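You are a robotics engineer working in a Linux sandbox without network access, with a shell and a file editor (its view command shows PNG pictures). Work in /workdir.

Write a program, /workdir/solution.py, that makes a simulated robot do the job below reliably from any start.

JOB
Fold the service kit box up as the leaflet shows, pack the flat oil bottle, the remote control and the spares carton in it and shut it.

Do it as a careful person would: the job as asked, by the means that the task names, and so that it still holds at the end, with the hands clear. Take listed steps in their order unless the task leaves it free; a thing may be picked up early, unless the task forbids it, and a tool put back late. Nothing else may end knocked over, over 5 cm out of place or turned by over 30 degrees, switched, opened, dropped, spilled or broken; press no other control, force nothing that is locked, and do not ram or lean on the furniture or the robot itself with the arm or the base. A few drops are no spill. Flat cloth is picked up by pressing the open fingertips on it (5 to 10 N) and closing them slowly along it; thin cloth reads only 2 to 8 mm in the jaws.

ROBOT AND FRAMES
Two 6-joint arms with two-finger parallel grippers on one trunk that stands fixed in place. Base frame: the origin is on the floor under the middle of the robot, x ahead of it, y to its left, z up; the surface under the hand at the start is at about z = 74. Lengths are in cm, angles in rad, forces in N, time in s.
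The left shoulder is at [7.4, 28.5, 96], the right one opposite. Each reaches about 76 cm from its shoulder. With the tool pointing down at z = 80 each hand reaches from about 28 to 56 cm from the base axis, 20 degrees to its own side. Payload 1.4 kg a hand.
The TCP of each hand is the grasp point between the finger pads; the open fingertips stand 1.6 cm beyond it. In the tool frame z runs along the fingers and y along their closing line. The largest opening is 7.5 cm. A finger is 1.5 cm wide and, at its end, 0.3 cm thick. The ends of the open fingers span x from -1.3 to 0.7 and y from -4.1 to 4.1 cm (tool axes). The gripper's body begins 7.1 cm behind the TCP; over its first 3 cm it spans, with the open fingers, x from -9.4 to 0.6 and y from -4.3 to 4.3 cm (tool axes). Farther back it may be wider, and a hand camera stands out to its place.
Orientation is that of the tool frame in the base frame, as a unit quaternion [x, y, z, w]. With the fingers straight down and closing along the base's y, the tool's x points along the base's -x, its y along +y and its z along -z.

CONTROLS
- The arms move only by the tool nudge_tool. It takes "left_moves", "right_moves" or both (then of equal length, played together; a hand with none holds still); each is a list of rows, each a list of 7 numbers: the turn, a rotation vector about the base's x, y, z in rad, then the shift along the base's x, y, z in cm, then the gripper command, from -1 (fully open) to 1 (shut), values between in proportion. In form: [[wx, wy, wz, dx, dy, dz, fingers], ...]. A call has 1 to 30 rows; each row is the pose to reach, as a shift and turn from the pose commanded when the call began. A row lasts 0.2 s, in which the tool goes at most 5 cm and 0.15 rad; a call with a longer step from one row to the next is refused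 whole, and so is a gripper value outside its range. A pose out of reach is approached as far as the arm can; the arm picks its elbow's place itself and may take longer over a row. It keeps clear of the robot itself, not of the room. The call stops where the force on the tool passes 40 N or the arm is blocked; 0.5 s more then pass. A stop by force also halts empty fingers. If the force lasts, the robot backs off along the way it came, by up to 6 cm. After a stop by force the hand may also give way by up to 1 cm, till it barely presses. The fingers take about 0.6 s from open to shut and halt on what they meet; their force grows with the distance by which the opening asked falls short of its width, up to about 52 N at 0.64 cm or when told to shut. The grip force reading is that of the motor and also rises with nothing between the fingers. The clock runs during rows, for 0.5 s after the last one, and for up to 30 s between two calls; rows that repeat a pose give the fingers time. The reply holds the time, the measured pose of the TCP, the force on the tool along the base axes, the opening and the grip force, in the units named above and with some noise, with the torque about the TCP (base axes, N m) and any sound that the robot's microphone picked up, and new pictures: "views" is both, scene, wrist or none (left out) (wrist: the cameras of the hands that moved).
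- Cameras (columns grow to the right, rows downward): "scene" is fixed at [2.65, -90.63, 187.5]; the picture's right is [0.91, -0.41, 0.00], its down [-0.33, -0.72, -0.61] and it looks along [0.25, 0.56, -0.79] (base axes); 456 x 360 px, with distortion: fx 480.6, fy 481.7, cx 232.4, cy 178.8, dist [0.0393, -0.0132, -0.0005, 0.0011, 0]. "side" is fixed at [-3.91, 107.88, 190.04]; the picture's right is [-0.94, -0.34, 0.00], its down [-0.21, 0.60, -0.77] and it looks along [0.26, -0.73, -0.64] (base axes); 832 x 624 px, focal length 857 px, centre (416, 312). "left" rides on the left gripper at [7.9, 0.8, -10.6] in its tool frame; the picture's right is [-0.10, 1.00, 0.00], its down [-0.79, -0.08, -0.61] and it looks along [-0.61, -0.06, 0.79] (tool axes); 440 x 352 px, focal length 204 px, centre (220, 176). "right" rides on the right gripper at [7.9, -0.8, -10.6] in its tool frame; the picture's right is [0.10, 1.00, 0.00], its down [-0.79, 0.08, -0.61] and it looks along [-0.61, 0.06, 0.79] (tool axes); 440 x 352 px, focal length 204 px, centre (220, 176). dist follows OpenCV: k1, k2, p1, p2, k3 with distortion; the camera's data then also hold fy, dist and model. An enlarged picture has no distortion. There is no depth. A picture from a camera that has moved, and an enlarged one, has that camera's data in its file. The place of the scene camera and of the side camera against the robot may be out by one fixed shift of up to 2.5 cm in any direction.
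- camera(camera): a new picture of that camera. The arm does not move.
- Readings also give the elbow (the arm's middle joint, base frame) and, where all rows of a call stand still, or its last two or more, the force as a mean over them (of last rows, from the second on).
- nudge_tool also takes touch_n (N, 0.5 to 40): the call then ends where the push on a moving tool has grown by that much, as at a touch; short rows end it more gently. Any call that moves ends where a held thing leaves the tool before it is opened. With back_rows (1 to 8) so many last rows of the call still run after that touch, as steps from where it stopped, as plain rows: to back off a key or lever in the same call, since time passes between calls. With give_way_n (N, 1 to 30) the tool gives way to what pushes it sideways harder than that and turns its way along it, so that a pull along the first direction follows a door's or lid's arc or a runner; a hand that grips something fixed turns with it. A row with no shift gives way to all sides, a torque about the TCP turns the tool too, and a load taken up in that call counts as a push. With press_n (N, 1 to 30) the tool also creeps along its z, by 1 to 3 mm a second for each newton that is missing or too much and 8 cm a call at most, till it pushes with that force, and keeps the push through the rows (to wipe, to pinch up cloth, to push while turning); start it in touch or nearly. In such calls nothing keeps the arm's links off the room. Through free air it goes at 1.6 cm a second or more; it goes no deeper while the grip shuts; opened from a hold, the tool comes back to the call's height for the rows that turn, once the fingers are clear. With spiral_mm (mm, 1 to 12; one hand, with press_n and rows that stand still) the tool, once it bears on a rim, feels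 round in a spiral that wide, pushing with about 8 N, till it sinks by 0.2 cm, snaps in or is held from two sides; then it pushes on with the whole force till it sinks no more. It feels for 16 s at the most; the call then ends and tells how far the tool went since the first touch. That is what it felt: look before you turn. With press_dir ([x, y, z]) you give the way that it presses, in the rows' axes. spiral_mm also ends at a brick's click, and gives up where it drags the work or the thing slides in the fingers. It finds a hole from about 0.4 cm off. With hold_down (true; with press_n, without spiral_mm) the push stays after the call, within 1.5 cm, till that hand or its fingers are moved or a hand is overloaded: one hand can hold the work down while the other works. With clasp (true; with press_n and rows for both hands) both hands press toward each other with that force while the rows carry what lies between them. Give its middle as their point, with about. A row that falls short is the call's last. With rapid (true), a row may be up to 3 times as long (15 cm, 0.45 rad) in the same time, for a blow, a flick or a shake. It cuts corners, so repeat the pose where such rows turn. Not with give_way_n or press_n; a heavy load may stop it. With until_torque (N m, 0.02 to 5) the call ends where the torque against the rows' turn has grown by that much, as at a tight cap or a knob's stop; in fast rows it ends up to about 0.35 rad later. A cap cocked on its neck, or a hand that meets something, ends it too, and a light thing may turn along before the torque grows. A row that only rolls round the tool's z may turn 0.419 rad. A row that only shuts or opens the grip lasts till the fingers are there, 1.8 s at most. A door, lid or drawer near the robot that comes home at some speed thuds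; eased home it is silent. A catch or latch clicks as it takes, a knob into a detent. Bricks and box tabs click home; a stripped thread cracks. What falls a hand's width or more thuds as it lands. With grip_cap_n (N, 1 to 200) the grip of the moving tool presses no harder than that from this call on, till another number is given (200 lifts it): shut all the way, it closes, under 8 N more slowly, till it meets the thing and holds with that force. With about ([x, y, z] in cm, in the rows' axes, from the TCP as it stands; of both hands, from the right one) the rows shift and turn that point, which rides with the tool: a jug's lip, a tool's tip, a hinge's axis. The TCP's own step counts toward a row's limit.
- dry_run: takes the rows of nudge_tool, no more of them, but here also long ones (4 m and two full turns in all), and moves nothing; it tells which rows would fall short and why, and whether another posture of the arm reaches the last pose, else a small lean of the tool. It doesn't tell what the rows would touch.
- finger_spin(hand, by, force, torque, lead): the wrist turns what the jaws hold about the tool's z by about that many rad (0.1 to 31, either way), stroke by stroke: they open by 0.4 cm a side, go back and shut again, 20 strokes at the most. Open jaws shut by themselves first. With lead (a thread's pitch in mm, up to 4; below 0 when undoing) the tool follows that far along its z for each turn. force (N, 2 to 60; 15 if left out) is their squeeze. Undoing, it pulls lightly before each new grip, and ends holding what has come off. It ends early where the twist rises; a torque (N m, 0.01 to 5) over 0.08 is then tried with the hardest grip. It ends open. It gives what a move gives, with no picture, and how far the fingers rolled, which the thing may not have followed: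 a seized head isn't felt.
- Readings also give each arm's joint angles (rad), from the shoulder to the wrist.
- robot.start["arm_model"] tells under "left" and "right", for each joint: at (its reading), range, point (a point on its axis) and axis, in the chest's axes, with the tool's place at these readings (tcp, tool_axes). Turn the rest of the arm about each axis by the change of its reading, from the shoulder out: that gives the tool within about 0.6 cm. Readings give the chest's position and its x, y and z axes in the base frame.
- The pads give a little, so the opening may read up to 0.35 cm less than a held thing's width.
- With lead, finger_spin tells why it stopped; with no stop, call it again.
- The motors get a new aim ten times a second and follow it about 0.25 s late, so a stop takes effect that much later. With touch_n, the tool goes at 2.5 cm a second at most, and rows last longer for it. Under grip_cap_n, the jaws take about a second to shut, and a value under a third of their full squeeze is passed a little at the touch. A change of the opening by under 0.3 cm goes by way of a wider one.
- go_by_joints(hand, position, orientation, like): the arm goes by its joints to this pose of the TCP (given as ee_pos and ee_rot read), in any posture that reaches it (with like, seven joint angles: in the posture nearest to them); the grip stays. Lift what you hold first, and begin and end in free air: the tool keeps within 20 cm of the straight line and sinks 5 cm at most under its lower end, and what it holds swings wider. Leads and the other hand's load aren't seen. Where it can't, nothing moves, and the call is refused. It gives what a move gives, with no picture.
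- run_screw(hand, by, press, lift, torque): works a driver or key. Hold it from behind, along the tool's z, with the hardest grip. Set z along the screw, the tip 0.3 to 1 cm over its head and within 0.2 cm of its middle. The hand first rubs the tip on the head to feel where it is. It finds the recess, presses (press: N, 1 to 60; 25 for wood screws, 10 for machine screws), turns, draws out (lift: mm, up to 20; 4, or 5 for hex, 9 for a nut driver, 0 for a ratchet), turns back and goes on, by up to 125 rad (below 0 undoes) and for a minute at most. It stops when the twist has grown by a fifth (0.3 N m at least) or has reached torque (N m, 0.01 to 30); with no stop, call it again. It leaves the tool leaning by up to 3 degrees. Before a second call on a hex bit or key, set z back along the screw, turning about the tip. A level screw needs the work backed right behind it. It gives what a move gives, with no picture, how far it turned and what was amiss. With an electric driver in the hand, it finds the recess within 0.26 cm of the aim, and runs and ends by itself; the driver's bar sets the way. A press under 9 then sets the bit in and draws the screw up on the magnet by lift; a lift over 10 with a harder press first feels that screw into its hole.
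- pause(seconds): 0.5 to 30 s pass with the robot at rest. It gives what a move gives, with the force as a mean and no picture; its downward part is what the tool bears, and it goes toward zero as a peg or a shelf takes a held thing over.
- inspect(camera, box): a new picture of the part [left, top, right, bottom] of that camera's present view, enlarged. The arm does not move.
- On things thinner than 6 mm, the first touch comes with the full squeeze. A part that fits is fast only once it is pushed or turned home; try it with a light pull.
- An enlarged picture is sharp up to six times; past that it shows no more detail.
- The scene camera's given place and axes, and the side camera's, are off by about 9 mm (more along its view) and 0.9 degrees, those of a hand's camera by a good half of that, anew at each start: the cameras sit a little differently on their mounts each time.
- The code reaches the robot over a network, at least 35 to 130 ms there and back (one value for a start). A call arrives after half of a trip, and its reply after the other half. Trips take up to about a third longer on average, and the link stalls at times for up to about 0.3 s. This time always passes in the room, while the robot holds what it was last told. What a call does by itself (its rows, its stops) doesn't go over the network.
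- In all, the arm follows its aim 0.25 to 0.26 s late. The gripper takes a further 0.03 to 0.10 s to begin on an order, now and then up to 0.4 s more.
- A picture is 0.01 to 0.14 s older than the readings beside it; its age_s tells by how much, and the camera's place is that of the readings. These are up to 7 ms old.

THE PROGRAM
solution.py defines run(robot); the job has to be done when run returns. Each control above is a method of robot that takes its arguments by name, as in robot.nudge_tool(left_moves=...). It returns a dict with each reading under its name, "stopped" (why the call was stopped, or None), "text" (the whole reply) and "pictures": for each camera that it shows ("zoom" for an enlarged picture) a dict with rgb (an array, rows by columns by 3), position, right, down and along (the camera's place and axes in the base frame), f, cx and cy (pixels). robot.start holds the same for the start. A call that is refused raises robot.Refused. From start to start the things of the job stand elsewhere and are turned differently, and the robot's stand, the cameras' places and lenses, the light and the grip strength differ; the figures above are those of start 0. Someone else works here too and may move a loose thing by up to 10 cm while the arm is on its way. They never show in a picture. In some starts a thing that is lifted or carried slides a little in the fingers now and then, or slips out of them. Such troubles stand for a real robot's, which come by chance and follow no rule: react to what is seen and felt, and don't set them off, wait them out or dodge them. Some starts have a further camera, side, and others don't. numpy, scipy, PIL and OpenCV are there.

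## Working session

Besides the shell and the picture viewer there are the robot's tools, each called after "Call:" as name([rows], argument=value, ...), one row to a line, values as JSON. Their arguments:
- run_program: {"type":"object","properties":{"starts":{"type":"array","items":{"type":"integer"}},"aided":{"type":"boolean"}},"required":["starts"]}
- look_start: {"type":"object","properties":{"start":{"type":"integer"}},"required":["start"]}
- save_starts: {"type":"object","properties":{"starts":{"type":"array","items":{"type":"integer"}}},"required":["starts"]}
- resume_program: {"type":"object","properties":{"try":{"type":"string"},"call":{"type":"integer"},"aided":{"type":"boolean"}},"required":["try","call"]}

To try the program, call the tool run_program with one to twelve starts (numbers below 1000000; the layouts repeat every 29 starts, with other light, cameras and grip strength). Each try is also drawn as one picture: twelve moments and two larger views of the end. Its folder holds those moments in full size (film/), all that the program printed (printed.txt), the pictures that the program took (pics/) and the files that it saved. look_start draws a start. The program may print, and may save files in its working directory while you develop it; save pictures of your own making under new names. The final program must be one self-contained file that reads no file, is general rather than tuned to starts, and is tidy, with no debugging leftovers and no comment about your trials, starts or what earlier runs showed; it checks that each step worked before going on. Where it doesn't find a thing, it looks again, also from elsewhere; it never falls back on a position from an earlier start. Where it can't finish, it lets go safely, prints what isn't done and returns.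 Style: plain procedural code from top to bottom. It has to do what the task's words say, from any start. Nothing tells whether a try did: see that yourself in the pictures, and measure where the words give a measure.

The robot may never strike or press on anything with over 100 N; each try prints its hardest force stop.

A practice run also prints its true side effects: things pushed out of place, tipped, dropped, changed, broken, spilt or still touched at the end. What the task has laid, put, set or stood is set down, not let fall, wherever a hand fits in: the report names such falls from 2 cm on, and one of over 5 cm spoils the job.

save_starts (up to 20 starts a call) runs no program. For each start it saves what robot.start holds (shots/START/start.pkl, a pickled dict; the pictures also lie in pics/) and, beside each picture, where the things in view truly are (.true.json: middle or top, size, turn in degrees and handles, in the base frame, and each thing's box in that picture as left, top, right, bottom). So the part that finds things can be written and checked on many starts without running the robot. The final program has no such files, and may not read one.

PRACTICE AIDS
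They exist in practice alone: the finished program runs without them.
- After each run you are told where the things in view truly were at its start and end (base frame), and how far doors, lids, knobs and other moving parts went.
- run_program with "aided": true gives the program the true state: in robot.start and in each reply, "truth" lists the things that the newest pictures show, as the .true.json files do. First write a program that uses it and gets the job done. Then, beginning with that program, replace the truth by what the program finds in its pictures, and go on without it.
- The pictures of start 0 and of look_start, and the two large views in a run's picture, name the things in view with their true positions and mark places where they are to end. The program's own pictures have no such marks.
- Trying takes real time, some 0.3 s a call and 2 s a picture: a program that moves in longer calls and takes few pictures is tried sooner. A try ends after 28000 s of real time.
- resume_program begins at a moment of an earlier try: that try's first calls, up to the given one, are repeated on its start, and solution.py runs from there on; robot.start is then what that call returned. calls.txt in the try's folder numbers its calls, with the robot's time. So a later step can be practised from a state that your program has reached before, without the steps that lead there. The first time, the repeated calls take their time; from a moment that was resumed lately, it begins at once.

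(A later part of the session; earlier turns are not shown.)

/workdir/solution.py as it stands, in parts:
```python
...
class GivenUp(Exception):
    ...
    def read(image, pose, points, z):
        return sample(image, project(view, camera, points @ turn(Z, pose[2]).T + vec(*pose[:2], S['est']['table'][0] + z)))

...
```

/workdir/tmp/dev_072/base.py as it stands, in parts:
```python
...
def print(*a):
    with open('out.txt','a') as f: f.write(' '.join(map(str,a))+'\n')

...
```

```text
truly, parts that move: service kit box left back ear turns from 90 (shut) to 0 (open) degrees: 0 at the start, -27.9 to 152.4 on the way, 89.4 at the end; service kit box left lid wing turns from 90 (shut) to 0 (open) degrees: 0 at the start, 0 to 161.3 on the way, 96.1 at the end; service kit box left front ear turns from 90 (shut) to 0 (open) degrees: -0 at the start, -27.9 to 148.2 on the way, 89.6 at the end; service kit box inner wall turns from 90 (shut) to 0 (open) degrees: 0 at the start, -1.1 to 111.3 on the way, 98.7 at the end; service kit box left side turns from 90 (shut) to 0 (open) degrees: 0 at the start, 0 to 146.7 on the way, 89.4 at the end; service kit box wall top turns from 90 (shut) to 0 (open) degrees: -0 at the start, -0.3 to 98.3 on the way, 80.3 at the end; service kit box front wall turns from 90 (shut) to 0 (open) degrees: -0 at the start, -0.2 to 90.6 on the way, 89.5 at the end; service kit box back wall turns from 90 (shut) to 0 (open) degrees: -0 at the start, -0.2 to 90.5 on the way, 87.5 at the end
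The box is folded, packed and shut.

start 160: the program ran to its end; ended at 1727 s after 684 calls; force stops 0; side effects: none; picture: runs/072_start160/film.png
truly, at the start (base frame, cm): service kit box middle [47.0, -3.3, 74.1], turned 10.0 degrees; flat oil bottle middle [45.6, -27.2, 75.0], turned 63.0 degrees; service kit box inside top [46.9, -3.1, 74.3], turned 10.0 degrees; remote control middle [63.9, -25.0, 74.8], turned -162.0 degrees; spares carton middle [72.3, 28.3, 75.0], turned -117.0 degrees; service kit box left back ear middle [32.8, 4.8, 74.1], turned to 0.0 degrees (shut 90.0, open 0.0); service kit box left lid wing middle [31.9, 15.3, 74.1], turned to 0.0 degrees (shut 90.0, open 0.0); service kit box back wall middle [45.1, 7.1, 74.1], turned to -0.0 degrees (shut 90.0, open 0.0); service kit box lid middle [43.3, 17.0, 74.1], turned to -0.0 degrees (shut 90.0, open 0.0); service kit box left side middle [34.6, -5.5, 74.1], turned to 0.0 degrees (shut 90.0, open 0.0); service kit box lid flap middle [41.6, 26.5, 74.1], turned to 0.0 degrees (shut 90.0, open 0.0); service kit box right lid wing middle [54.6, 19.4, 74.1], turned to 0.0 degrees (shut 90.0, open 0.0); service kit box right back ear middle [57.4, 9.3, 74.1], turned to 0.0 degrees (shut 90.0, open 0.0); service kit box left front ear middle [36.5, -16.1, 74.1], turned to -0.0 degrees (shut 90.0, open 0.0); service kit box front wall middle [48.8, -13.7, 74.1], turned to -0.0 degrees (shut 90.0, open 0.0); service kit box right side middle [59.3, -1.1, 74.1], turned to 0.0 degrees (shut 90.0, open 0.0)
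truly, at the end (base frame, cm): service kit box middle [43.0, -11.8, 74.1], turned 1.0 degrees; flat oil bottle middle [37.0, -11.8, 75.3], turned -179.0 degrees; remote control middle [48.9, -12.4, 75.1], turned -180.0 degrees; service kit box wall top middle [43.1, -19.6, 79.0], turned to 79.6 degrees (shut 90.0, open 0.0); service kit box left front ear middle [35.8, -19.7, 76.6], turned to 89.6 degrees (shut 90.0, open 0.0); service kit box front wall middle [43.1, -19.9, 76.6], turned to 89.5 degrees (shut 90.0, open 0.0); service kit box inner wall middle [43.1, -19.2, 76.7], turned to 99.4 degrees (shut 90.0, open 0.0); service kit box lid flap middle [43.1, -18.8, 76.7], turned to 86.2 degrees (shut 90.0, open 0.0); red lead middle [41.0, 56.7, 74.3]; service kit box lid middle [43.0, -11.1, 78.8], turned to 93.5 degrees (shut 90.0, open 0.0); service kit box left side middle [32.8, -11.9, 76.6], turned to 89.7 degrees (shut 90.0, open 0.0); service kit box left lid wing middle [33.5, -11.4, 77.0], turned to 95.2 degrees (shut 90.0, open 0.0); service kit box right lid wing middle [52.4, -11.2, 77.0], turned to 99.1 degrees (shut 90.0, open 0.0); service kit box right side middle [53.2, -11.6, 76.6], turned to 89.7 degrees (shut 90.0, open 0.0); red plug middle [38.6, 67.3, 74.6], turned 0.0 degrees; service kit box left back ear middle [35.5, -4.0, 76.6], turned to 89.4 degrees (shut 90.0, open 0.0)
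truly, parts that move: service kit box left back ear turns from 90 (shut) to 0 (open) degrees: 0 at the start, -29.6 to 149.8 on the way, 89.4 at the end; service kit box left lid wing turns from 90 (shut) to 0 (open) degrees: 0 at the start, 0 to 159.6 on the way, 95.2 at the end; service kit box back wall turns from 90 (shut) to 0 (open) degrees: -0 at the start, -0.9 to 90.5 on the way, 87.5 at the end; service kit box lid turns from 90 (shut) to 0 (open) degrees: -0 at the start, -0.3 to 93.5 on the way, 93.5 at the end; service kit box left side turns from 90 (shut) to 0 (open) degrees: 0 at the start, 0 to 147.1 on the way, 89.7 at the end; service kit box lid flap turns from 90 (shut) to 0 (open) degrees: 0 at the start, 0 to 120.8 on the way, 86.2 at the end; service kit box right lid wing turns from 90 (shut) to 0 (open) degrees: 0 at the start, 0 to 166.4 on the way, 99.1 at the end; service kit box right back ear turns from 90 (shut) to 0 (open) degrees: 0 at the start, -28.1 to 148.6 on the way, 89.4 at the end
Trying again, because the oil bottle slipped out of the fingers.
Trying again, because the two hands cannot reach the work together.
Trying again, because the fingers missed the oil bottle.
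The box is folded, packed and shut.

start 161: the program ran to its end; ended at 1430 s after 558 calls; force stops 0; side effects: none; picture: runs/072_start161/film.png
truly, at the start (base frame, cm): service kit box middle [49.7, -14.3, 74.1], turned 5.0 degrees; flat oil bottle middle [41.7, -41.0, 75.0], turned 180.0 degrees; service kit box inside top [49.7, -14.1, 74.3], turned 5.0 degrees; remote control middle [53.2, -39.0, 74.8], turned 79.0 degrees; spares carton middle [49.3, 28.2, 75.0], turned -173.0 degrees; service kit box left lid wing middle [36.2, 5.5, 74.1], turned to 0.0 degrees (shut 90.0, open 0.0); service kit box left back ear middle [36.2, -5.0, 74.1], turned to 0.0 degrees (shut 90.0, open 0.0); service kit box lid middle [47.7, 6.3, 74.1], turned to 0.0 degrees (shut 90.0, open 0.0); service kit box left side middle [37.2, -15.5, 74.1], turned to 0.0 degrees (shut 90.0, open 0.0); service kit box lid flap middle [46.8, 15.8, 74.1], turned to 0.0 degrees (shut 90.0, open 0.0); service kit box back wall middle [48.7, -3.7, 74.1], turned to -0.0 degrees (shut 90.0, open 0.0); service kit box left front ear middle [38.2, -26.2, 74.1], turned to -0.0 degrees (shut 90.0, open 0.0); service kit box right lid wing middle [59.2, 7.7, 74.1], turned to 0.0 degrees (shut 90.0, open 0.0); service kit box right back ear middle [61.2, -2.6, 74.1], turned to 0.0 degrees (shut 90.0, open 0.0); service kit box front wall middle [50.7, -24.8, 74.1], turned to -0.0 degrees (shut 90.0, open 0.0); red lead middle [36.0, 41.7, 74.3]
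truly, at the end (base frame, cm): service kit box middle [40.3, -9.3, 74.1], turned -2.0 degrees; flat oil bottle middle [34.3, -9.3, 75.3], turned -2.0 degrees; service kit box inside top [40.3, -9.1, 74.3], turned -2.0 degrees; remote control middle [45.9, -9.9, 75.1], turned 179.0 degrees; spares carton middle [40.3, -5.8, 75.3], turned 179.0 degrees; red lead middle [36.0, 41.7, 74.3]; red plug middle [33.6, 52.3, 74.6], turned 0.0 degrees; service kit box wall top middle [40.1, -17.1, 79.0], turned to 80.0 degrees (shut 90.0, open 0.0); red plug middle [38.4, 52.3, 74.6], turned 0.0 degrees; service kit box left front ear middle [32.8, -16.9, 76.6], turned to 89.6 degrees (shut 90.0, open 0.0); service kit box front wall middle [40.1, -17.5, 76.6], turned to 89.5 degrees (shut 90.0, open 0.0); service kit box inner wall middle [40.1, -16.7, 76.7], turned to 99.0 degrees (shut 90.0, open 0.0); service kit box lid flap middle [40.1, -16.3, 76.7], turned to 86.3 degrees (shut 90.0, open 0.0); brown lead middle [45.0, 51.2, 74.3]; service kit box right front ear middle [47.3, -17.3, 76.6], turned to 89.6 degrees (shut 90.0, open 0.0); service kit box lid middle [40.3, -8.6, 78.8], turned to 93.4 degrees (shut 90.0, open 0.0)
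truly, parts that move: service kit box left lid wing turns from 90 (shut) to 0 (open) degrees: 0 at the start, 0 to 153.3 on the way, 91.6 at the end; service kit box left back ear turns from 90 (shut) to 0 (open) degrees: 0 at the start, -29.4 to 152 on the way, 89.4 at the end; service kit box lid turns from 90 (shut) to 0 (open) degrees: 0 at the start, -0.5 to 93.4 on the way, 93.4 at the end; service kit box left side turns from 90 (shut) to 0 (open) degrees: 0 at the start, 0 to 147.1 on the way, 89.4 at the end; service kit box lid flap turns from 90 (shut) to 0 (open) degrees: 0 at the start, 0 to 121.7 on the way, 86.3 at the end; service kit box back wall turns from 90 (shut) to 0 (open) degrees: -0 at the start, -0.3 to 90.5 on the way, 87.5 at the end; service kit box left front ear turns from 90 (shut) to 0 (open) degrees: -0 at the start, -29.5 to 152 on the way, 89.6 at the end; service kit box right lid wing turns from 90 (shut) to 0 (open) degrees: 0 at the start, 0 to 165.6 on the way, 98.7 at the end
The box is folded, packed and shut.

start 162: the program ran to its end; ended at 1563 s after 600 calls; force stops 1, the hardest at 40 N; side effects: none; picture: runs/072_start162/film.png
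truly, at the start (base frame, cm): service kit box middle [45.3, -8.2, 74.1], turned -7.0 degrees; flat oil bottle middle [37.4, -34.8, 75.0], turned -87.0 degrees; service kit box inside top [45.4, -8.1, 74.3], turned -7.0 degrees; remote control middle [60.0, -34.1, 74.8], turned 91.0 degrees; spares carton middle [36.9, 25.2, 75.0], turned -63.0 degrees; service kit box left back ear middle [34.1, 3.7, 74.1], turned to 0.0 degrees (shut 90.0, open 0.0); service kit box left side middle [32.9, -6.8, 74.1], turned to 0.0 degrees (shut 90.0, open 0.0); service kit box left lid wing middle [36.3, 13.9, 74.1], turned to 0.0 degrees (shut 90.0, open 0.0); service kit box back wall middle [46.6, 2.3, 74.1], turned to -0.0 degrees (shut 90.0, open 0.0); service kit box left front ear middle [31.6, -17.4, 74.1], turned to -0.0 degrees (shut 90.0, open 0.0); service kit box lid middle [47.8, 12.3, 74.1], turned to 0.0 degrees (shut 90.0, open 0.0); service kit box inner wall middle [43.4, -24.1, 74.1], turned to 0.0 degrees (shut 90.0, open 0.0); service kit box wall top middle [43.8, -21.5, 74.1], turned to -0.0 degrees (shut 90.0, open 0.0); service kit box front wall middle [44.1, -18.7, 74.1], turned to -0.0 degrees (shut 90.0, open 0.0); service kit box lid flap middle [48.9, 21.8, 74.1], turned to 0.0 degrees (shut 90.0, open 0.0); service kit box right back ear middle [59.0, 0.7, 74.1], turned to 0.0 degrees (shut 90.0, open 0.0)
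truly, at the end (base frame, cm): service kit box middle [40.3, -10.8, 74.1], turned -4.0 degrees; flat oil bottle middle [34.2, -10.7, 75.3], turned -4.0 degrees; service kit box inside top [40.3, -10.7, 74.3], turned -4.0 degrees; remote control middle [46.1, -11.1, 75.1], turned 175.0 degrees; spares carton middle [40.7, -7.1, 75.3], turned 180.0 degrees; red lead middle [36.0, 46.7, 74.3]; service kit box wall top middle [39.7, -18.7, 79.0], turned to 82.5 degrees (shut 90.0, open 0.0); service kit box left front ear middle [32.5, -18.2, 76.6], turned to 89.6 degrees (shut 90.0, open 0.0); service kit box front wall middle [39.7, -19.0, 76.6], turned to 89.4 degrees (shut 90.0, open 0.0); service kit box inner wall middle [39.7, -18.3, 76.7], turned to 96.6 degrees (shut 90.0, open 0.0); service kit box lid flap middle [39.8, -17.9, 76.7], turned to 86.1 degrees (shut 90.0, open 0.0); service kit box right front ear middle [46.9, -19.2, 76.6], turned to 89.6 degrees (shut 90.0, open 0.0); service kit box lid middle [40.3, -10.1, 78.8], turned to 93.6 degrees (shut 90.0, open 0.0); service kit box left side middle [30.1, -10.1, 76.6], turned to 89.4 degrees (shut 90.0, open 0.0); service kit box left lid wing middle [30.9, -9.8, 77.0], turned to 98.2 degrees (shut 90.0, open 0.0); service kit box right lid wing middle [49.7, -11.1, 77.0], turned to 99.3 degrees (shut 90.0, open 0.0)
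truly, parts that move: service kit box left back ear turns from 90 (shut) to 0 (open) degrees: 0 at the start, -29.7 to 152.2 on the way, 89.8 at the end; service kit box left side turns from 90 (shut) to 0 (open) degrees: 0 at the start, 0 to 147.1 on the way, 89.4 at the end; service kit box left lid wing turns from 90 (shut) to 0 (open) degrees: 0 at the start, 0 to 163.7 on the way, 98.2 at the end; service kit box back wall turns from 90 (shut) to 0 (open) degrees: -0 at the start, -0.2 to 90.5 on the way, 87.5 at the end; service kit box left front ear turns from 90 (shut) to 0 (open) degrees: -0 at the start, -29.8 to 151.6 on the way, 89.6 at the end; service kit box lid turns from 90 (shut) to 0 (open) degrees: 0 at the start, -0.3 to 93.6 on the way, 93.6 at the end; service kit box inner wall turns from 90 (shut) to 0 (open) degrees: 0 at the start, 0 to 98.5 on the way, 96.6 at the end; service kit box wall top turns from 90 (shut) to 0 (open) degrees: -0 at the start, -0 to 98.1 on the way, 82.5 at the end
Trying again, because the oil bottle slipped out of the fingers.
The box is folded, packed and shut.

start 163: the program ran to its end; ended at 1478 s after 565 calls; force stops 1, the hardest at 40 N; side effects: none; picture: runs/072_start163/film.png
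truly, at the start (base frame, cm): service kit box middle [47.5, -9.7, 74.1], turned 22.0 degrees; flat oil bottle middle [41.0, -34.3, 75.0], turned -98.0 degrees; service kit box inside top [47.5, -9.5, 74.3], turned 22.0 degrees; remote control middle [65.9, -32.5, 74.8], turned 118.0 degrees; spares carton middle [60.0, 38.2, 75.0], turned -22.0 degrees; service kit box left lid wing middle [29.1, 5.6, 74.1], turned to 0.0 degrees (shut 90.0, open 0.0); service kit box lid middle [40.0, 9.5, 74.1], turned to -0.0 degrees (shut 90.0, open 0.0); service kit box lid flap middle [36.5, 18.5, 74.1], turned to 0.0 degrees (shut 90.0, open 0.0); service kit box left back ear middle [32.0, -4.5, 74.1], turned to 0.0 degrees (shut 90.0, open 0.0); service kit box back wall middle [43.7, 0.2, 74.1], turned to -0.0 degrees (shut 90.0, open 0.0); service kit box right lid wing middle [50.6, 14.0, 74.1], turned to 0.0 degrees (shut 90.0, open 0.0); service kit box left side middle [35.8, -14.3, 74.1], turned to 0.0 degrees (shut 90.0, open 0.0); service kit box left front ear middle [39.8, -24.3, 74.1], turned to -0.0 degrees (shut 90.0, open 0.0); service kit box right back ear middle [55.4, 4.7, 74.1], turned to 0.0 degrees (shut 90.0, open 0.0); service kit box front wall middle [51.4, -19.5, 74.1], turned to -0.0 degrees (shut 90.0, open 0.0); service kit box wall top middle [52.4, -22.1, 74.1], turned to -0.0 degrees (shut 90.0, open 0.0)
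truly, at the end (base frame, cm): service kit box middle [39.9, -10.6, 74.1], turned -3.0 degrees; flat oil bottle middle [34.0, -11.1, 75.3], turned -1.0 degrees; remote control middle [45.8, -11.0, 75.1], turned 177.0 degrees; spares carton middle [40.1, -6.4, 75.3], turned 177.0 degrees; service kit box wall top middle [39.5, -18.5, 79.0], turned to 80.0 degrees (shut 90.0, open 0.0); red lead middle [36.0, 51.7, 74.3]; service kit box front wall middle [39.5, -18.8, 76.6], turned to 89.5 degrees (shut 90.0, open 0.0); service kit box left front ear middle [32.3, -18.1, 76.6], turned to 89.6 degrees (shut 90.0, open 0.0); service kit box inner wall middle [39.6, -18.1, 76.7], turned to 99.0 degrees (shut 90.0, open 0.0); service kit box lid flap middle [39.6, -17.7, 76.8], turned to 86.5 degrees (shut 90.0, open 0.0); service kit box right front ear middle [46.8, -18.8, 76.6], turned to 89.6 degrees (shut 90.0, open 0.0); service kit box lid middle [40.0, -9.9, 78.9], turned to 93.2 degrees (shut 90.0, open 0.0); service kit box left lid wing middle [30.5, -9.7, 77.0], turned to 96.2 degrees (shut 90.0, open 0.0); service kit box left side middle [29.8, -10.1, 76.6], turned to 89.6 degrees (shut 90.0, open 0.0); red plug middle [33.6, 62.3, 74.6], turned 0.0 degrees; red plug middle [38.4, 62.3, 74.6], turned 0.0 degrees
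truly, parts that move: service kit box left lid wing turns from 90 (shut) to 0 (open) degrees: 0 at the start, 0 to 160.8 on the way, 96.2 at the end; service kit box lid turns from 90 (shut) to 0 (open) degrees: -0 at the start, -0.3 to 93.2 on the way, 93.2 at the end; service kit box lid flap turns from 90 (shut) to 0 (open) degrees: 0 at the start, 0 to 123.9 on the way, 86.5 at the end; service kit box left back ear turns from 90 (shut) to 0 (open) degrees: 0 at the start, -29.6 to 150.8 on the way, 89.4 at the end; service kit box back wall turns from 90 (shut) to 0 (open) degrees: -0 at the start, -0.4 to 90.5 on the way, 87.5 at the end; service kit box right lid wing turns from 90 (shut) to 0 (open) degrees: 0 at the start, 0 to 167.9 on the way, 100.4 at the end; service kit box left side turns from 90 (shut) to 0 (open) degrees: 0 at the start, 0 to 147.1 on the way, 89.6 at the end; service kit box left front ear turns from 90 (shut) to 0 (open) degrees: -0 at the start, -29.6 to 150.4 on the way, 89.6 at the end
The box is folded, packed and shut.

start 164: the program ran to its end; ended at 1392 s after 549 calls; force stops 1, the hardest at 40 N; side effects: none; picture: runs/072_start164/film.png
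truly, at the start (base frame, cm): service kit box middle [38.1, 8.0, 74.1], turned 169.0 degrees; flat oil bottle middle [37.4, -36.7, 75.0], turned -6.0 degrees; service kit box inside top [38.0, 7.8, 74.3], turned 169.0 degrees; remote control middle [53.7, -28.5, 74.8], turned -50.0 degrees; spares carton middle [51.4, 33.3, 75.0], turned -1.0 degrees; service kit box lid middle [34.2, -12.3, 74.1], turned to 0.0 degrees (shut 90.0, open 0.0); service kit box lid flap middle [32.4, -21.7, 74.1], turned to 0.0 degrees (shut 90.0, open 0.0); service kit box right lid wing middle [22.8, -10.4, 74.1], turned to 0.0 degrees (shut 90.0, open 0.0); service kit box right side middle [25.7, 10.4, 74.1], turned to 0.0 degrees (shut 90.0, open 0.0); service kit box right back ear middle [23.8, 0.0, 74.1], turned to 0.0 degrees (shut 90.0, open 0.0); service kit box back wall middle [36.1, -2.4, 74.1], turned to -0.0 degrees (shut 90.0, open 0.0); service kit box right front ear middle [27.8, 20.9, 74.1], turned to -0.0 degrees (shut 90.0, open 0.0); service kit box left lid wing middle [45.5, -14.7, 74.1], turned to 0.0 degrees (shut 90.0, open 0.0); service kit box front wall middle [40.1, 18.4, 74.1], turned to -0.0 degrees (shut 90.0, open 0.0); service kit box left back ear middle [48.4, -4.7, 74.1], turned to 0.0 degrees (shut 90.0, open 0.0); service kit box wall top middle [40.6, 21.1, 74.1], turned to -0.0 degrees (shut 90.0, open 0.0)
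truly, at the end (base frame, cm): service kit box middle [37.2, 8.7, 74.1], turned 180.0 degrees; flat oil bottle middle [42.9, 7.6, 75.3], turned -180.0 degrees; service kit box inside top [37.2, 8.5, 74.3], turned 180.0 degrees; remote control middle [31.2, 7.6, 75.1], turned 0.0 degrees; spares carton middle [37.3, 6.0, 75.3], turned 1.0 degrees; red lead middle [31.0, 46.7, 74.3]; service kit box wall top middle [37.2, 16.5, 79.0], turned to 79.2 degrees (shut 90.0, open 0.0); service kit box front wall middle [37.2, 16.8, 76.6], turned to 89.5 degrees (shut 90.0, open 0.0); service kit box right front ear middle [30.0, 16.5, 76.6], turned to 89.6 degrees (shut 90.0, open 0.0); service kit box inner wall middle [37.2, 16.1, 76.7], turned to 99.7 degrees (shut 90.0, open 0.0); service kit box lid flap middle [37.2, 15.7, 76.9], turned to 86.8 degrees (shut 90.0, open 0.0); red plug middle [33.4, 57.3, 74.6], turned 0.0 degrees; brown lead middle [40.0, 56.2, 74.3]; red plug middle [28.6, 57.3, 74.6], turned 0.0 degrees; service kit box left front ear middle [44.5, 16.5, 76.6], turned to 89.6 degrees (shut 90.0, open 0.0); service kit box lid middle [37.2, 8.0, 78.9], turned to 92.9 degrees (shut 90.0, open 0.0)
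truly, parts that move: service kit box lid turns from 90 (shut) to 0 (open) degrees: 0 at the start, -0.5 to 92.9 on the way, 92.9 at the end; service kit box lid flap turns from 90 (shut) to 0 (open) degrees: 0 at the start, 0 to 122.9 on the way, 86.8 at the end; service kit box right lid wing turns from 90 (shut) to 0 (open) degrees: 0 at the start, 0 to 152.7 on the way, 91 at the end; service kit box right side turns from 90 (shut) to 0 (open) degrees: 0 at the start, 0 to 147.2 on the way, 89.3 at the end; service kit box right back ear turns from 90 (shut) to 0 (open) degrees: 0 at the start, -30.1 to 152.8 on the way, 89.4 at the end; service kit box back wall turns from 90 (shut) to 0 (open) degrees: -0 at the start, -0.4 to 90.5 on the way, 87.4 at the end; service kit box right front ear turns from 90 (shut) to 0 (open) degrees: -0 at the start, -30.1 to 151.2 on the way, 89.6 at the end; service kit box left lid wing turns from 90 (shut) to 0 (open) degrees: 0 at the start, 0 to 157.2 on the way, 94 at the end
Trying again, because the remote control is out of reach.
The box is folded, packed and shut.

start 165: the program ran to its end; ended at 1488 s after 575 calls; force stops 0; side effects: none; picture: runs/072_start165/film.png
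truly, at the start (base frame, cm): service kit box middle [43.0, -7.5, 74.1], turned 20.0 degrees; flat oil bottle middle [37.0, -33.1, 75.0], turned 134.0 degrees; service kit box inside top [43.0, -7.4, 74.3], turned 20.0 degrees; remote control middle [64.7, -29.6, 74.8], turned -19.0 degrees; spares carton middle [41.6, 41.1, 75.0], turned -154.0 degrees; service kit box left front ear middle [34.9, -22.0, 74.1], turned to -0.0 degrees (shut 90.0, open 0.0); service kit box left side middle [31.2, -11.9, 74.1], turned to 0.0 degrees (shut 90.0, open 0.0); service kit box front wall middle [46.7, -17.5, 74.1], turned to -0.0 degrees (shut 90.0, open 0.0); service kit box wall top middle [47.6, -20.0, 74.1], turned to -0.0 degrees (shut 90.0, open 0.0); service kit box inner wall middle [48.5, -22.6, 74.1], turned to -0.0 degrees (shut 90.0, open 0.0); service kit box left lid wing middle [25.0, 8.1, 74.1], turned to 0.0 degrees (shut 90.0, open 0.0); service kit box left back ear middle [27.6, -2.0, 74.1], turned to 0.0 degrees (shut 90.0, open 0.0); service kit box lid middle [35.9, 11.8, 74.1], turned to 0.0 degrees (shut 90.0, open 0.0); service kit box back wall middle [39.4, 2.4, 74.1], turned to -0.0 degrees (shut 90.0, open 0.0); service kit box lid flap middle [32.6, 20.8, 74.1], turned to 0.0 degrees (shut 90.0, open 0.0); service kit box right front ear middle [58.5, -13.3, 74.1], turned to -0.0 degrees (shut 90.0, open 0.0)
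truly, at the end (base frame, cm): service kit box middle [36.6, -10.6, 74.1], turned -1.0 degrees; flat oil bottle middle [30.8, -11.0, 75.3], turned 179.0 degrees; service kit box inside top [36.6, -10.4, 74.3], turned -1.0 degrees; remote control middle [42.6, -10.5, 75.1], turned 0.0 degrees; service kit box wall top middle [36.4, -18.4, 79.0], turned to 80.3 degrees (shut 90.0, open 0.0); red lead middle [31.0, 51.7, 74.3]; service kit box front wall middle [36.4, -18.7, 76.6], turned to 89.5 degrees (shut 90.0, open 0.0); service kit box left front ear middle [29.2, -18.3, 76.6], turned to 89.6 degrees (shut 90.0, open 0.0); service kit box inner wall middle [36.4, -18.0, 76.7], turned to 98.7 degrees (shut 90.0, open 0.0); service kit box lid flap middle [36.4, -17.6, 76.8], turned to 87.7 degrees (shut 90.0, open 0.0); service kit box right front ear middle [43.7, -18.5, 76.6], turned to 89.6 degrees (shut 90.0, open 0.0); service kit box lid middle [36.6, -9.9, 78.9], turned to 92.2 degrees (shut 90.0, open 0.0); service kit box left lid wing middle [27.0, -10.0, 77.0], turned to 93.4 degrees (shut 90.0, open 0.0); service kit box left side middle [26.4, -10.4, 76.6], turned to 90.0 degrees (shut 90.0, open 0.0); red plug middle [33.4, 62.3, 74.6], turned 0.0 degrees; red plug middle [28.6, 62.3, 74.6], turned 0.0 degrees
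truly, parts that move: service kit box left front ear turns from 90 (shut) to 0 (open) degrees: -0 at the start, -44.3 to 151.1 on the way, 89.6 at the end; service kit box left side turns from 90 (shut) to 0 (open) degrees: 0 at the start, 0 to 151 on the way, 90 at the end; service kit box front wall turns from 90 (shut) to 0 (open) degrees: -0 at the start, -0.2 to 90.7 on the way, 89.5 at the end; service kit box wall top turns from 90 (shut) to 0 (open) degrees: -0 at the start, -0 to 98 on the way, 80.3 at the end; service kit box inner wall turns from 90 (shut) to 0 (open) degrees: -0 at the start, -0.1 to 110.9 on the way, 98.7 at the end; service kit box left lid wing turns from 90 (shut) to 0 (open) degrees: 0 at the start, 0 to 156.3 on the way, 93.4 at the end; service kit box left back ear turns from 90 (shut) to 0 (open) degrees: 0 at the start, -46.2 to 151 on the way, 89.5 at the end; service kit box lid turns from 90 (shut) to 0 (open) degrees: 0 at the start, -0.4 to 92.2 on the way, 92.2 at the end
The box is folded, packed and shut.

start 166: the program ran to its end; ended at 1665 s after 671 calls; force stops 0; side effects: none; picture: runs/072_start166/film.png
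truly, at the start (base frame, cm): service kit box middle [51.2, -11.6, 74.1], turned 32.0 degrees; flat oil bottle middle [44.4, -39.0, 75.0], turned -172.0 degrees; service kit box inside top [51.1, -11.5, 74.3], turned 32.0 degrees; remote control middle [69.2, -38.4, 74.8], turned -81.0 degrees; spares carton middle [49.0, 27.9, 75.0], turned 100.0 degrees; service kit box left lid wing middle [30.3, 0.0, 74.1], turned to 0.0 degrees (shut 90.0, open 0.0); service kit box left front ear middle [46.2, -27.4, 74.1], turned to -0.0 degrees (shut 90.0, open 0.0); service kit box left side middle [40.5, -18.3, 74.1], turned to 0.0 degrees (shut 90.0, open 0.0); service kit box lid middle [40.2, 5.9, 74.1], turned to -0.0 degrees (shut 90.0, open 0.0); service kit box left back ear middle [35.0, -9.3, 74.1], turned to 0.0 degrees (shut 90.0, open 0.0); service kit box lid flap middle [35.1, 14.0, 74.1], turned to 0.0 degrees (shut 90.0, open 0.0); service kit box back wall middle [45.6, -2.6, 74.1], turned to -0.0 degrees (shut 90.0, open 0.0); service kit box front wall middle [56.8, -20.6, 74.1], turned to -0.0 degrees (shut 90.0, open 0.0); service kit box wall top middle [58.2, -22.9, 74.1], turned to -0.0 degrees (shut 90.0, open 0.0); service kit box right lid wing middle [49.9, 12.3, 74.1], turned to 0.0 degrees (shut 90.0, open 0.0); service kit box inner wall middle [59.7, -25.2, 74.1], turned to -0.0 degrees (shut 90.0, open 0.0)
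truly, at the end (base frame, cm): service kit box middle [42.9, -11.8, 74.1], turned 0.0 degrees; flat oil bottle middle [37.0, -11.9, 75.3], turned 0.0 degrees; service kit box inside top [42.9, -11.6, 74.3], turned 0.0 degrees; remote control middle [48.8, -11.7, 75.1], turned -1.0 degrees; spares carton middle [43.1, -8.1, 75.3], turned 0.0 degrees; red lead middle [41.0, 41.7, 74.3]; service kit box wall top middle [43.0, -19.6, 79.0], turned to 80.1 degrees (shut 90.0, open 0.0); service kit box left front ear middle [35.8, -19.7, 76.6], turned to 89.6 degrees (shut 90.0, open 0.0); service kit box front wall middle [43.0, -19.9, 76.6], turned to 89.5 degrees (shut 90.0, open 0.0); service kit box inner wall middle [43.0, -19.2, 76.7], turned to 99.0 degrees (shut 90.0, open 0.0); service kit box lid flap middle [43.0, -18.8, 76.7], turned to 86.1 degrees (shut 90.0, open 0.0); red plug middle [38.6, 52.3, 74.6], turned 0.0 degrees; red plug middle [43.4, 52.3, 74.6], turned 0.0 degrees; service kit box right front ear middle [50.2, -19.6, 76.6], turned to 89.6 degrees (shut 90.0, open 0.0); brown lead middle [50.0, 51.2, 74.3]; service kit box left side middle [32.8, -11.8, 76.6], turned to 90.0 degrees (shut 90.0, open 0.0)
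truly, parts that move: service kit box left lid wing turns from 90 (shut) to 0 (open) degrees: 0 at the start, 0 to 159.5 on the way, 94.6 at the end; service kit box left front ear turns from 90 (shut) to 0 (open) degrees: -0 at the start, -71.1 to 154.2 on the way, 89.6 at the end; service kit box left side turns from 90 (shut) to 0 (open) degrees: 0 at the start, 0 to 158.5 on the way, 90 at the end; service kit box lid turns from 90 (shut) to 0 (open) degrees: -0 at the start, -0.7 to 93.6 on the way, 93.6 at the end; service kit box left back ear turns from 90 (shut) to 0 (open) degrees: 0 at the start, -71.1 to 152 on the way, 89.4 at the end; service kit box lid flap turns from 90 (shut) to 0 (open) degrees: 0 at the start, 0 to 112.1 on the way, 86.1 at the end; service kit box back wall turns from 90 (shut) to 0 (open) degrees: -0 at the start, -1.2 to 90.5 on the way, 87.5 at the end; service kit box front wall turns from 90 (shut) to 0 (open) degrees: -0 at the start, -0.2 to 90.7 on the way, 89.5 at the end
Trying again, because the two hands cannot reach the work together.
Trying again, because the left hand lost its touch.
Trying again, because what the right hand held has slipped out.
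Trying again, because the remote control is out of reach.
The box is folded, packed and shut.

start 167: the program ran to its end; ended at 1385 s after 555 calls; force stops 1, the hardest at 40 N; side effects: none; picture: runs/072_start167/film.png
truly, at the start (base frame, cm): service kit box middle [41.1, 8.3, 74.1], turned -173.0 degrees; flat oil bottle middle [66.3, -25.1, 75.0], turned -105.0 degrees; service kit box inside top [41.1, 8.1, 74.3], turned -173.0 degrees; remote control middle [48.2, -31.6, 74.8], turned 36.0 degrees; spares carton middle [39.1, 35.6, 75.0], turned 65.0 degrees; service kit box right front ear middle [27.4, 17.5, 74.1], turned to -0.0 degrees (shut 90.0, open 0.0); service kit box right side middle [28.6, 6.8, 74.1], turned to 0.0 degrees (shut 90.0, open 0.0); service kit box front wall middle [39.9, 18.8, 74.1], turned to -0.0 degrees (shut 90.0, open 0.0); service kit box wall top middle [39.5, 21.5, 74.1], turned to -0.0 degrees (shut 90.0, open 0.0); service kit box inner wall middle [39.2, 24.2, 74.1], turned to 0.0 degrees (shut 90.0, open 0.0); service kit box right back ear middle [29.9, -3.6, 74.1], turned to 0.0 degrees (shut 90.0, open 0.0); service kit box back wall middle [42.3, -2.2, 74.1], turned to -0.0 degrees (shut 90.0, open 0.0); service kit box left front ear middle [52.3, 20.4, 74.1], turned to -0.0 degrees (shut 90.0, open 0.0); service kit box left side middle [53.6, 9.8, 74.1], turned to 0.0 degrees (shut 90.0, open 0.0); service kit box lid flap middle [44.7, -21.7, 74.1], turned to 0.0 degrees (shut 90.0, open 0.0); service kit box right lid wing middle [32.1, -13.9, 74.1], turned to 0.0 degrees (shut 90.0, open 0.0)
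truly, at the end (base frame, cm): service kit box middle [38.1, 9.4, 74.1], turned -179.0 degrees; flat oil bottle middle [44.0, 8.6, 75.3], turned 1.0 degrees; service kit box inside top [38.1, 9.3, 74.3], turned -179.0 degrees; remote control middle [32.5, 8.5, 75.1], turned 180.0 degrees; spares carton middle [38.1, 6.9, 75.3], turned 1.0 degrees; red lead middle [31.0, 51.7, 74.3]; service kit box wall top middle [38.0, 17.3, 79.0], turned to 79.4 degrees (shut 90.0, open 0.0); service kit box right front ear middle [30.7, 17.2, 76.6], turned to 89.6 degrees (shut 90.0, open 0.0); service kit box front wall middle [38.0, 17.6, 76.6], turned to 89.5 degrees (shut 90.0, open 0.0); service kit box inner wall middle [38.0, 16.9, 76.7], turned to 99.6 degrees (shut 90.0, open 0.0); service kit box lid flap middle [38.0, 16.5, 76.8], turned to 86.5 degrees (shut 90.0, open 0.0); service kit box left front ear middle [45.2, 17.4, 76.6], turned to 89.6 degrees (shut 90.0, open 0.0); brown lead middle [40.0, 61.2, 74.3]; red plug middle [33.4, 62.3, 74.6], turned 0.0 degrees; service kit box lid middle [38.1, 8.7, 78.9], turned to 93.2 degrees (shut 90.0, open 0.0); red plug middle [28.6, 62.3, 74.6], turned 0.0 degrees
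truly, parts that move: service kit box right front ear turns from 90 (shut) to 0 (open) degrees: -0 at the start, -28.1 to 151.1 on the way, 89.6 at the end; service kit box right side turns from 90 (shut) to 0 (open) degrees: 0 at the start, 0 to 146.8 on the way, 89.3 at the end; service kit box front wall turns from 90 (shut) to 0 (open) degrees: -0 at the start, -0.2 to 90.6 on the way, 89.5 at the end; service kit box wall top turns from 90 (shut) to 0 (open) degrees: -0 at the start, -0 to 97.7 on the way, 79.4 at the end; service kit box inner wall turns from 90 (shut) to 0 (open) degrees: 0 at the start, -1.5 to 110.9 on the way, 99.6 at the end; service kit box right back ear turns from 90 (shut) to 0 (open) degrees: 0 at the start, -28.1 to 149.8 on the way, 89.4 at the end; service kit box back wall turns from 90 (shut) to 0 (open) degrees: -0 at the start, -1.1 to 90.5 on the way, 87.4 at the end; service kit box left front ear turns from 90 (shut) to 0 (open) degrees: -0 at the start, -29.2 to 153.4 on the way, 89.6 at the end
The box is folded, packed and shut.

start 168: the program ran to its end; ended at 1373 s after 535 calls; force stops 1, the hardest at 40 N; side effects: none; picture: runs/072_start168/film.png
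truly, at the start (base frame, cm): service kit box middle [38.4, -16.5, 74.1], turned -4.0 degrees; flat oil bottle middle [30.4, -47.3, 75.0], turned 116.0 degrees; service kit box inside top [38.4, -16.4, 74.3], turned -4.0 degrees; remote control middle [46.7, -41.6, 74.8], turned -79.0 degrees; spares carton middle [46.7, 23.0, 75.0], turned -159.0 degrees; service kit box left back ear middle [26.5, -5.2, 74.1], turned to 0.0 degrees (shut 90.0, open 0.0); service kit box left lid wing middle [28.2, 5.1, 74.1], turned to 0.0 degrees (shut 90.0, open 0.0); service kit box back wall middle [39.1, -6.0, 74.1], turned to -0.0 degrees (shut 90.0, open 0.0); service kit box left side middle [25.8, -15.7, 74.1], turned to 0.0 degrees (shut 90.0, open 0.0); service kit box lid middle [39.7, 4.0, 74.1], turned to 0.0 degrees (shut 90.0, open 0.0); service kit box lid flap middle [40.4, 13.6, 74.1], turned to 0.0 degrees (shut 90.0, open 0.0); service kit box left front ear middle [25.1, -26.4, 74.1], turned to -0.0 degrees (shut 90.0, open 0.0); service kit box right back ear middle [51.6, -6.9, 74.1], turned to 0.0 degrees (shut 90.0, open 0.0); service kit box right lid wing middle [51.3, 3.6, 74.1], turned to 0.0 degrees (shut 90.0, open 0.0); service kit box front wall middle [37.7, -27.1, 74.1], turned to -0.0 degrees (shut 90.0, open 0.0); service kit box right side middle [50.9, -17.4, 74.1], turned to 0.0 degrees (shut 90.0, open 0.0)
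truly, at the end (base frame, cm): service kit box middle [38.2, -8.9, 74.1], turned -2.0 degrees; flat oil bottle middle [32.1, -9.2, 75.3], turned 178.0 degrees; remote control middle [44.0, -9.3, 75.1], turned -2.0 degrees; red lead middle [26.0, 36.7, 74.3]; brown lead middle [35.0, 46.2, 74.3]; red plug middle [28.4, 47.3, 74.6], turned 0.0 degrees; red plug middle [23.6, 47.3, 74.6], turned 0.0 degrees; service kit box wall top middle [38.0, -16.8, 79.0], turned to 79.9 degrees (shut 90.0, open 0.0); service kit box front wall middle [38.0, -17.1, 76.6], turned to 89.5 degrees (shut 90.0, open 0.0); service kit box left front ear middle [30.7, -16.6, 76.6], turned to 89.6 degrees (shut 90.0, open 0.0); service kit box inner wall middle [38.0, -16.4, 76.7], turned to 99.1 degrees (shut 90.0, open 0.0); service kit box lid flap middle [38.0, -16.0, 76.8], turned to 88.5 degrees (shut 90.0, open 0.0); brown plug middle [32.6, 56.8, 74.6], turned 0.0 degrees; brown plug middle [37.4, 56.8, 74.6], turned 0.0 degrees; service kit box lid middle [38.2, -8.4, 78.9], turned to 91.5 degrees (shut 90.0, open 0.0); service kit box left lid wing middle [28.6, -8.4, 77.0], turned to 92.5 degrees (shut 90.0, open 0.0)
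truly, parts that move: service kit box left back ear turns from 90 (shut) to 0 (open) degrees: 0 at the start, -22.7 to 153.8 on the way, 89.5 at the end; service kit box left lid wing turns from 90 (shut) to 0 (open) degrees: 0 at the start, 0 to 154.8 on the way, 92.5 at the end; service kit box back wall turns from 90 (shut) to 0 (open) degrees: -0 at the start, -0.3 to 90.5 on the way, 89.1 at the end; service kit box left side turns from 90 (shut) to 0 (open) degrees: 0 at the start, 0 to 144.3 on the way, 89.2 at the end; service kit box lid turns from 90 (shut) to 0 (open) degrees: 0 at the start, -0.5 to 91.5 on the way, 91.5 at the end; service kit box lid flap turns from 90 (shut) to 0 (open) degrees: 0 at the start, 0 to 116.5 on the way, 88.5 at the end; service kit box left front ear turns from 90 (shut) to 0 (open) degrees: -0 at the start, -22.7 to 152 on the way, 89.6 at the end; service kit box right back ear turns from 90 (shut) to 0 (open) degrees: 0 at the start, -30.8 to 149.6 on the way, 89.5 at the end
The box is folded, packed and shut.
```

```bash
cd /workdir && cmp solution.py tmp/solution_072.py && echo same && python3 -c "import ast;ast.parse(open('solution.py').read());print('parses')" && wc -l solution.py && ls runs/072_start160 runs/072_start165 runs/072_start168
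```

```text
same
parses
1971 solution.py
runs/072_start160:
calls.txt
film
film.png
pics
printed.txt
solution.py

runs/072_start165:
calls.txt
film
film.png
pics
printed.txt
solution.py

runs/072_start168:
calls.txt
film
film.png
pics
printed.txt
solution.py
```

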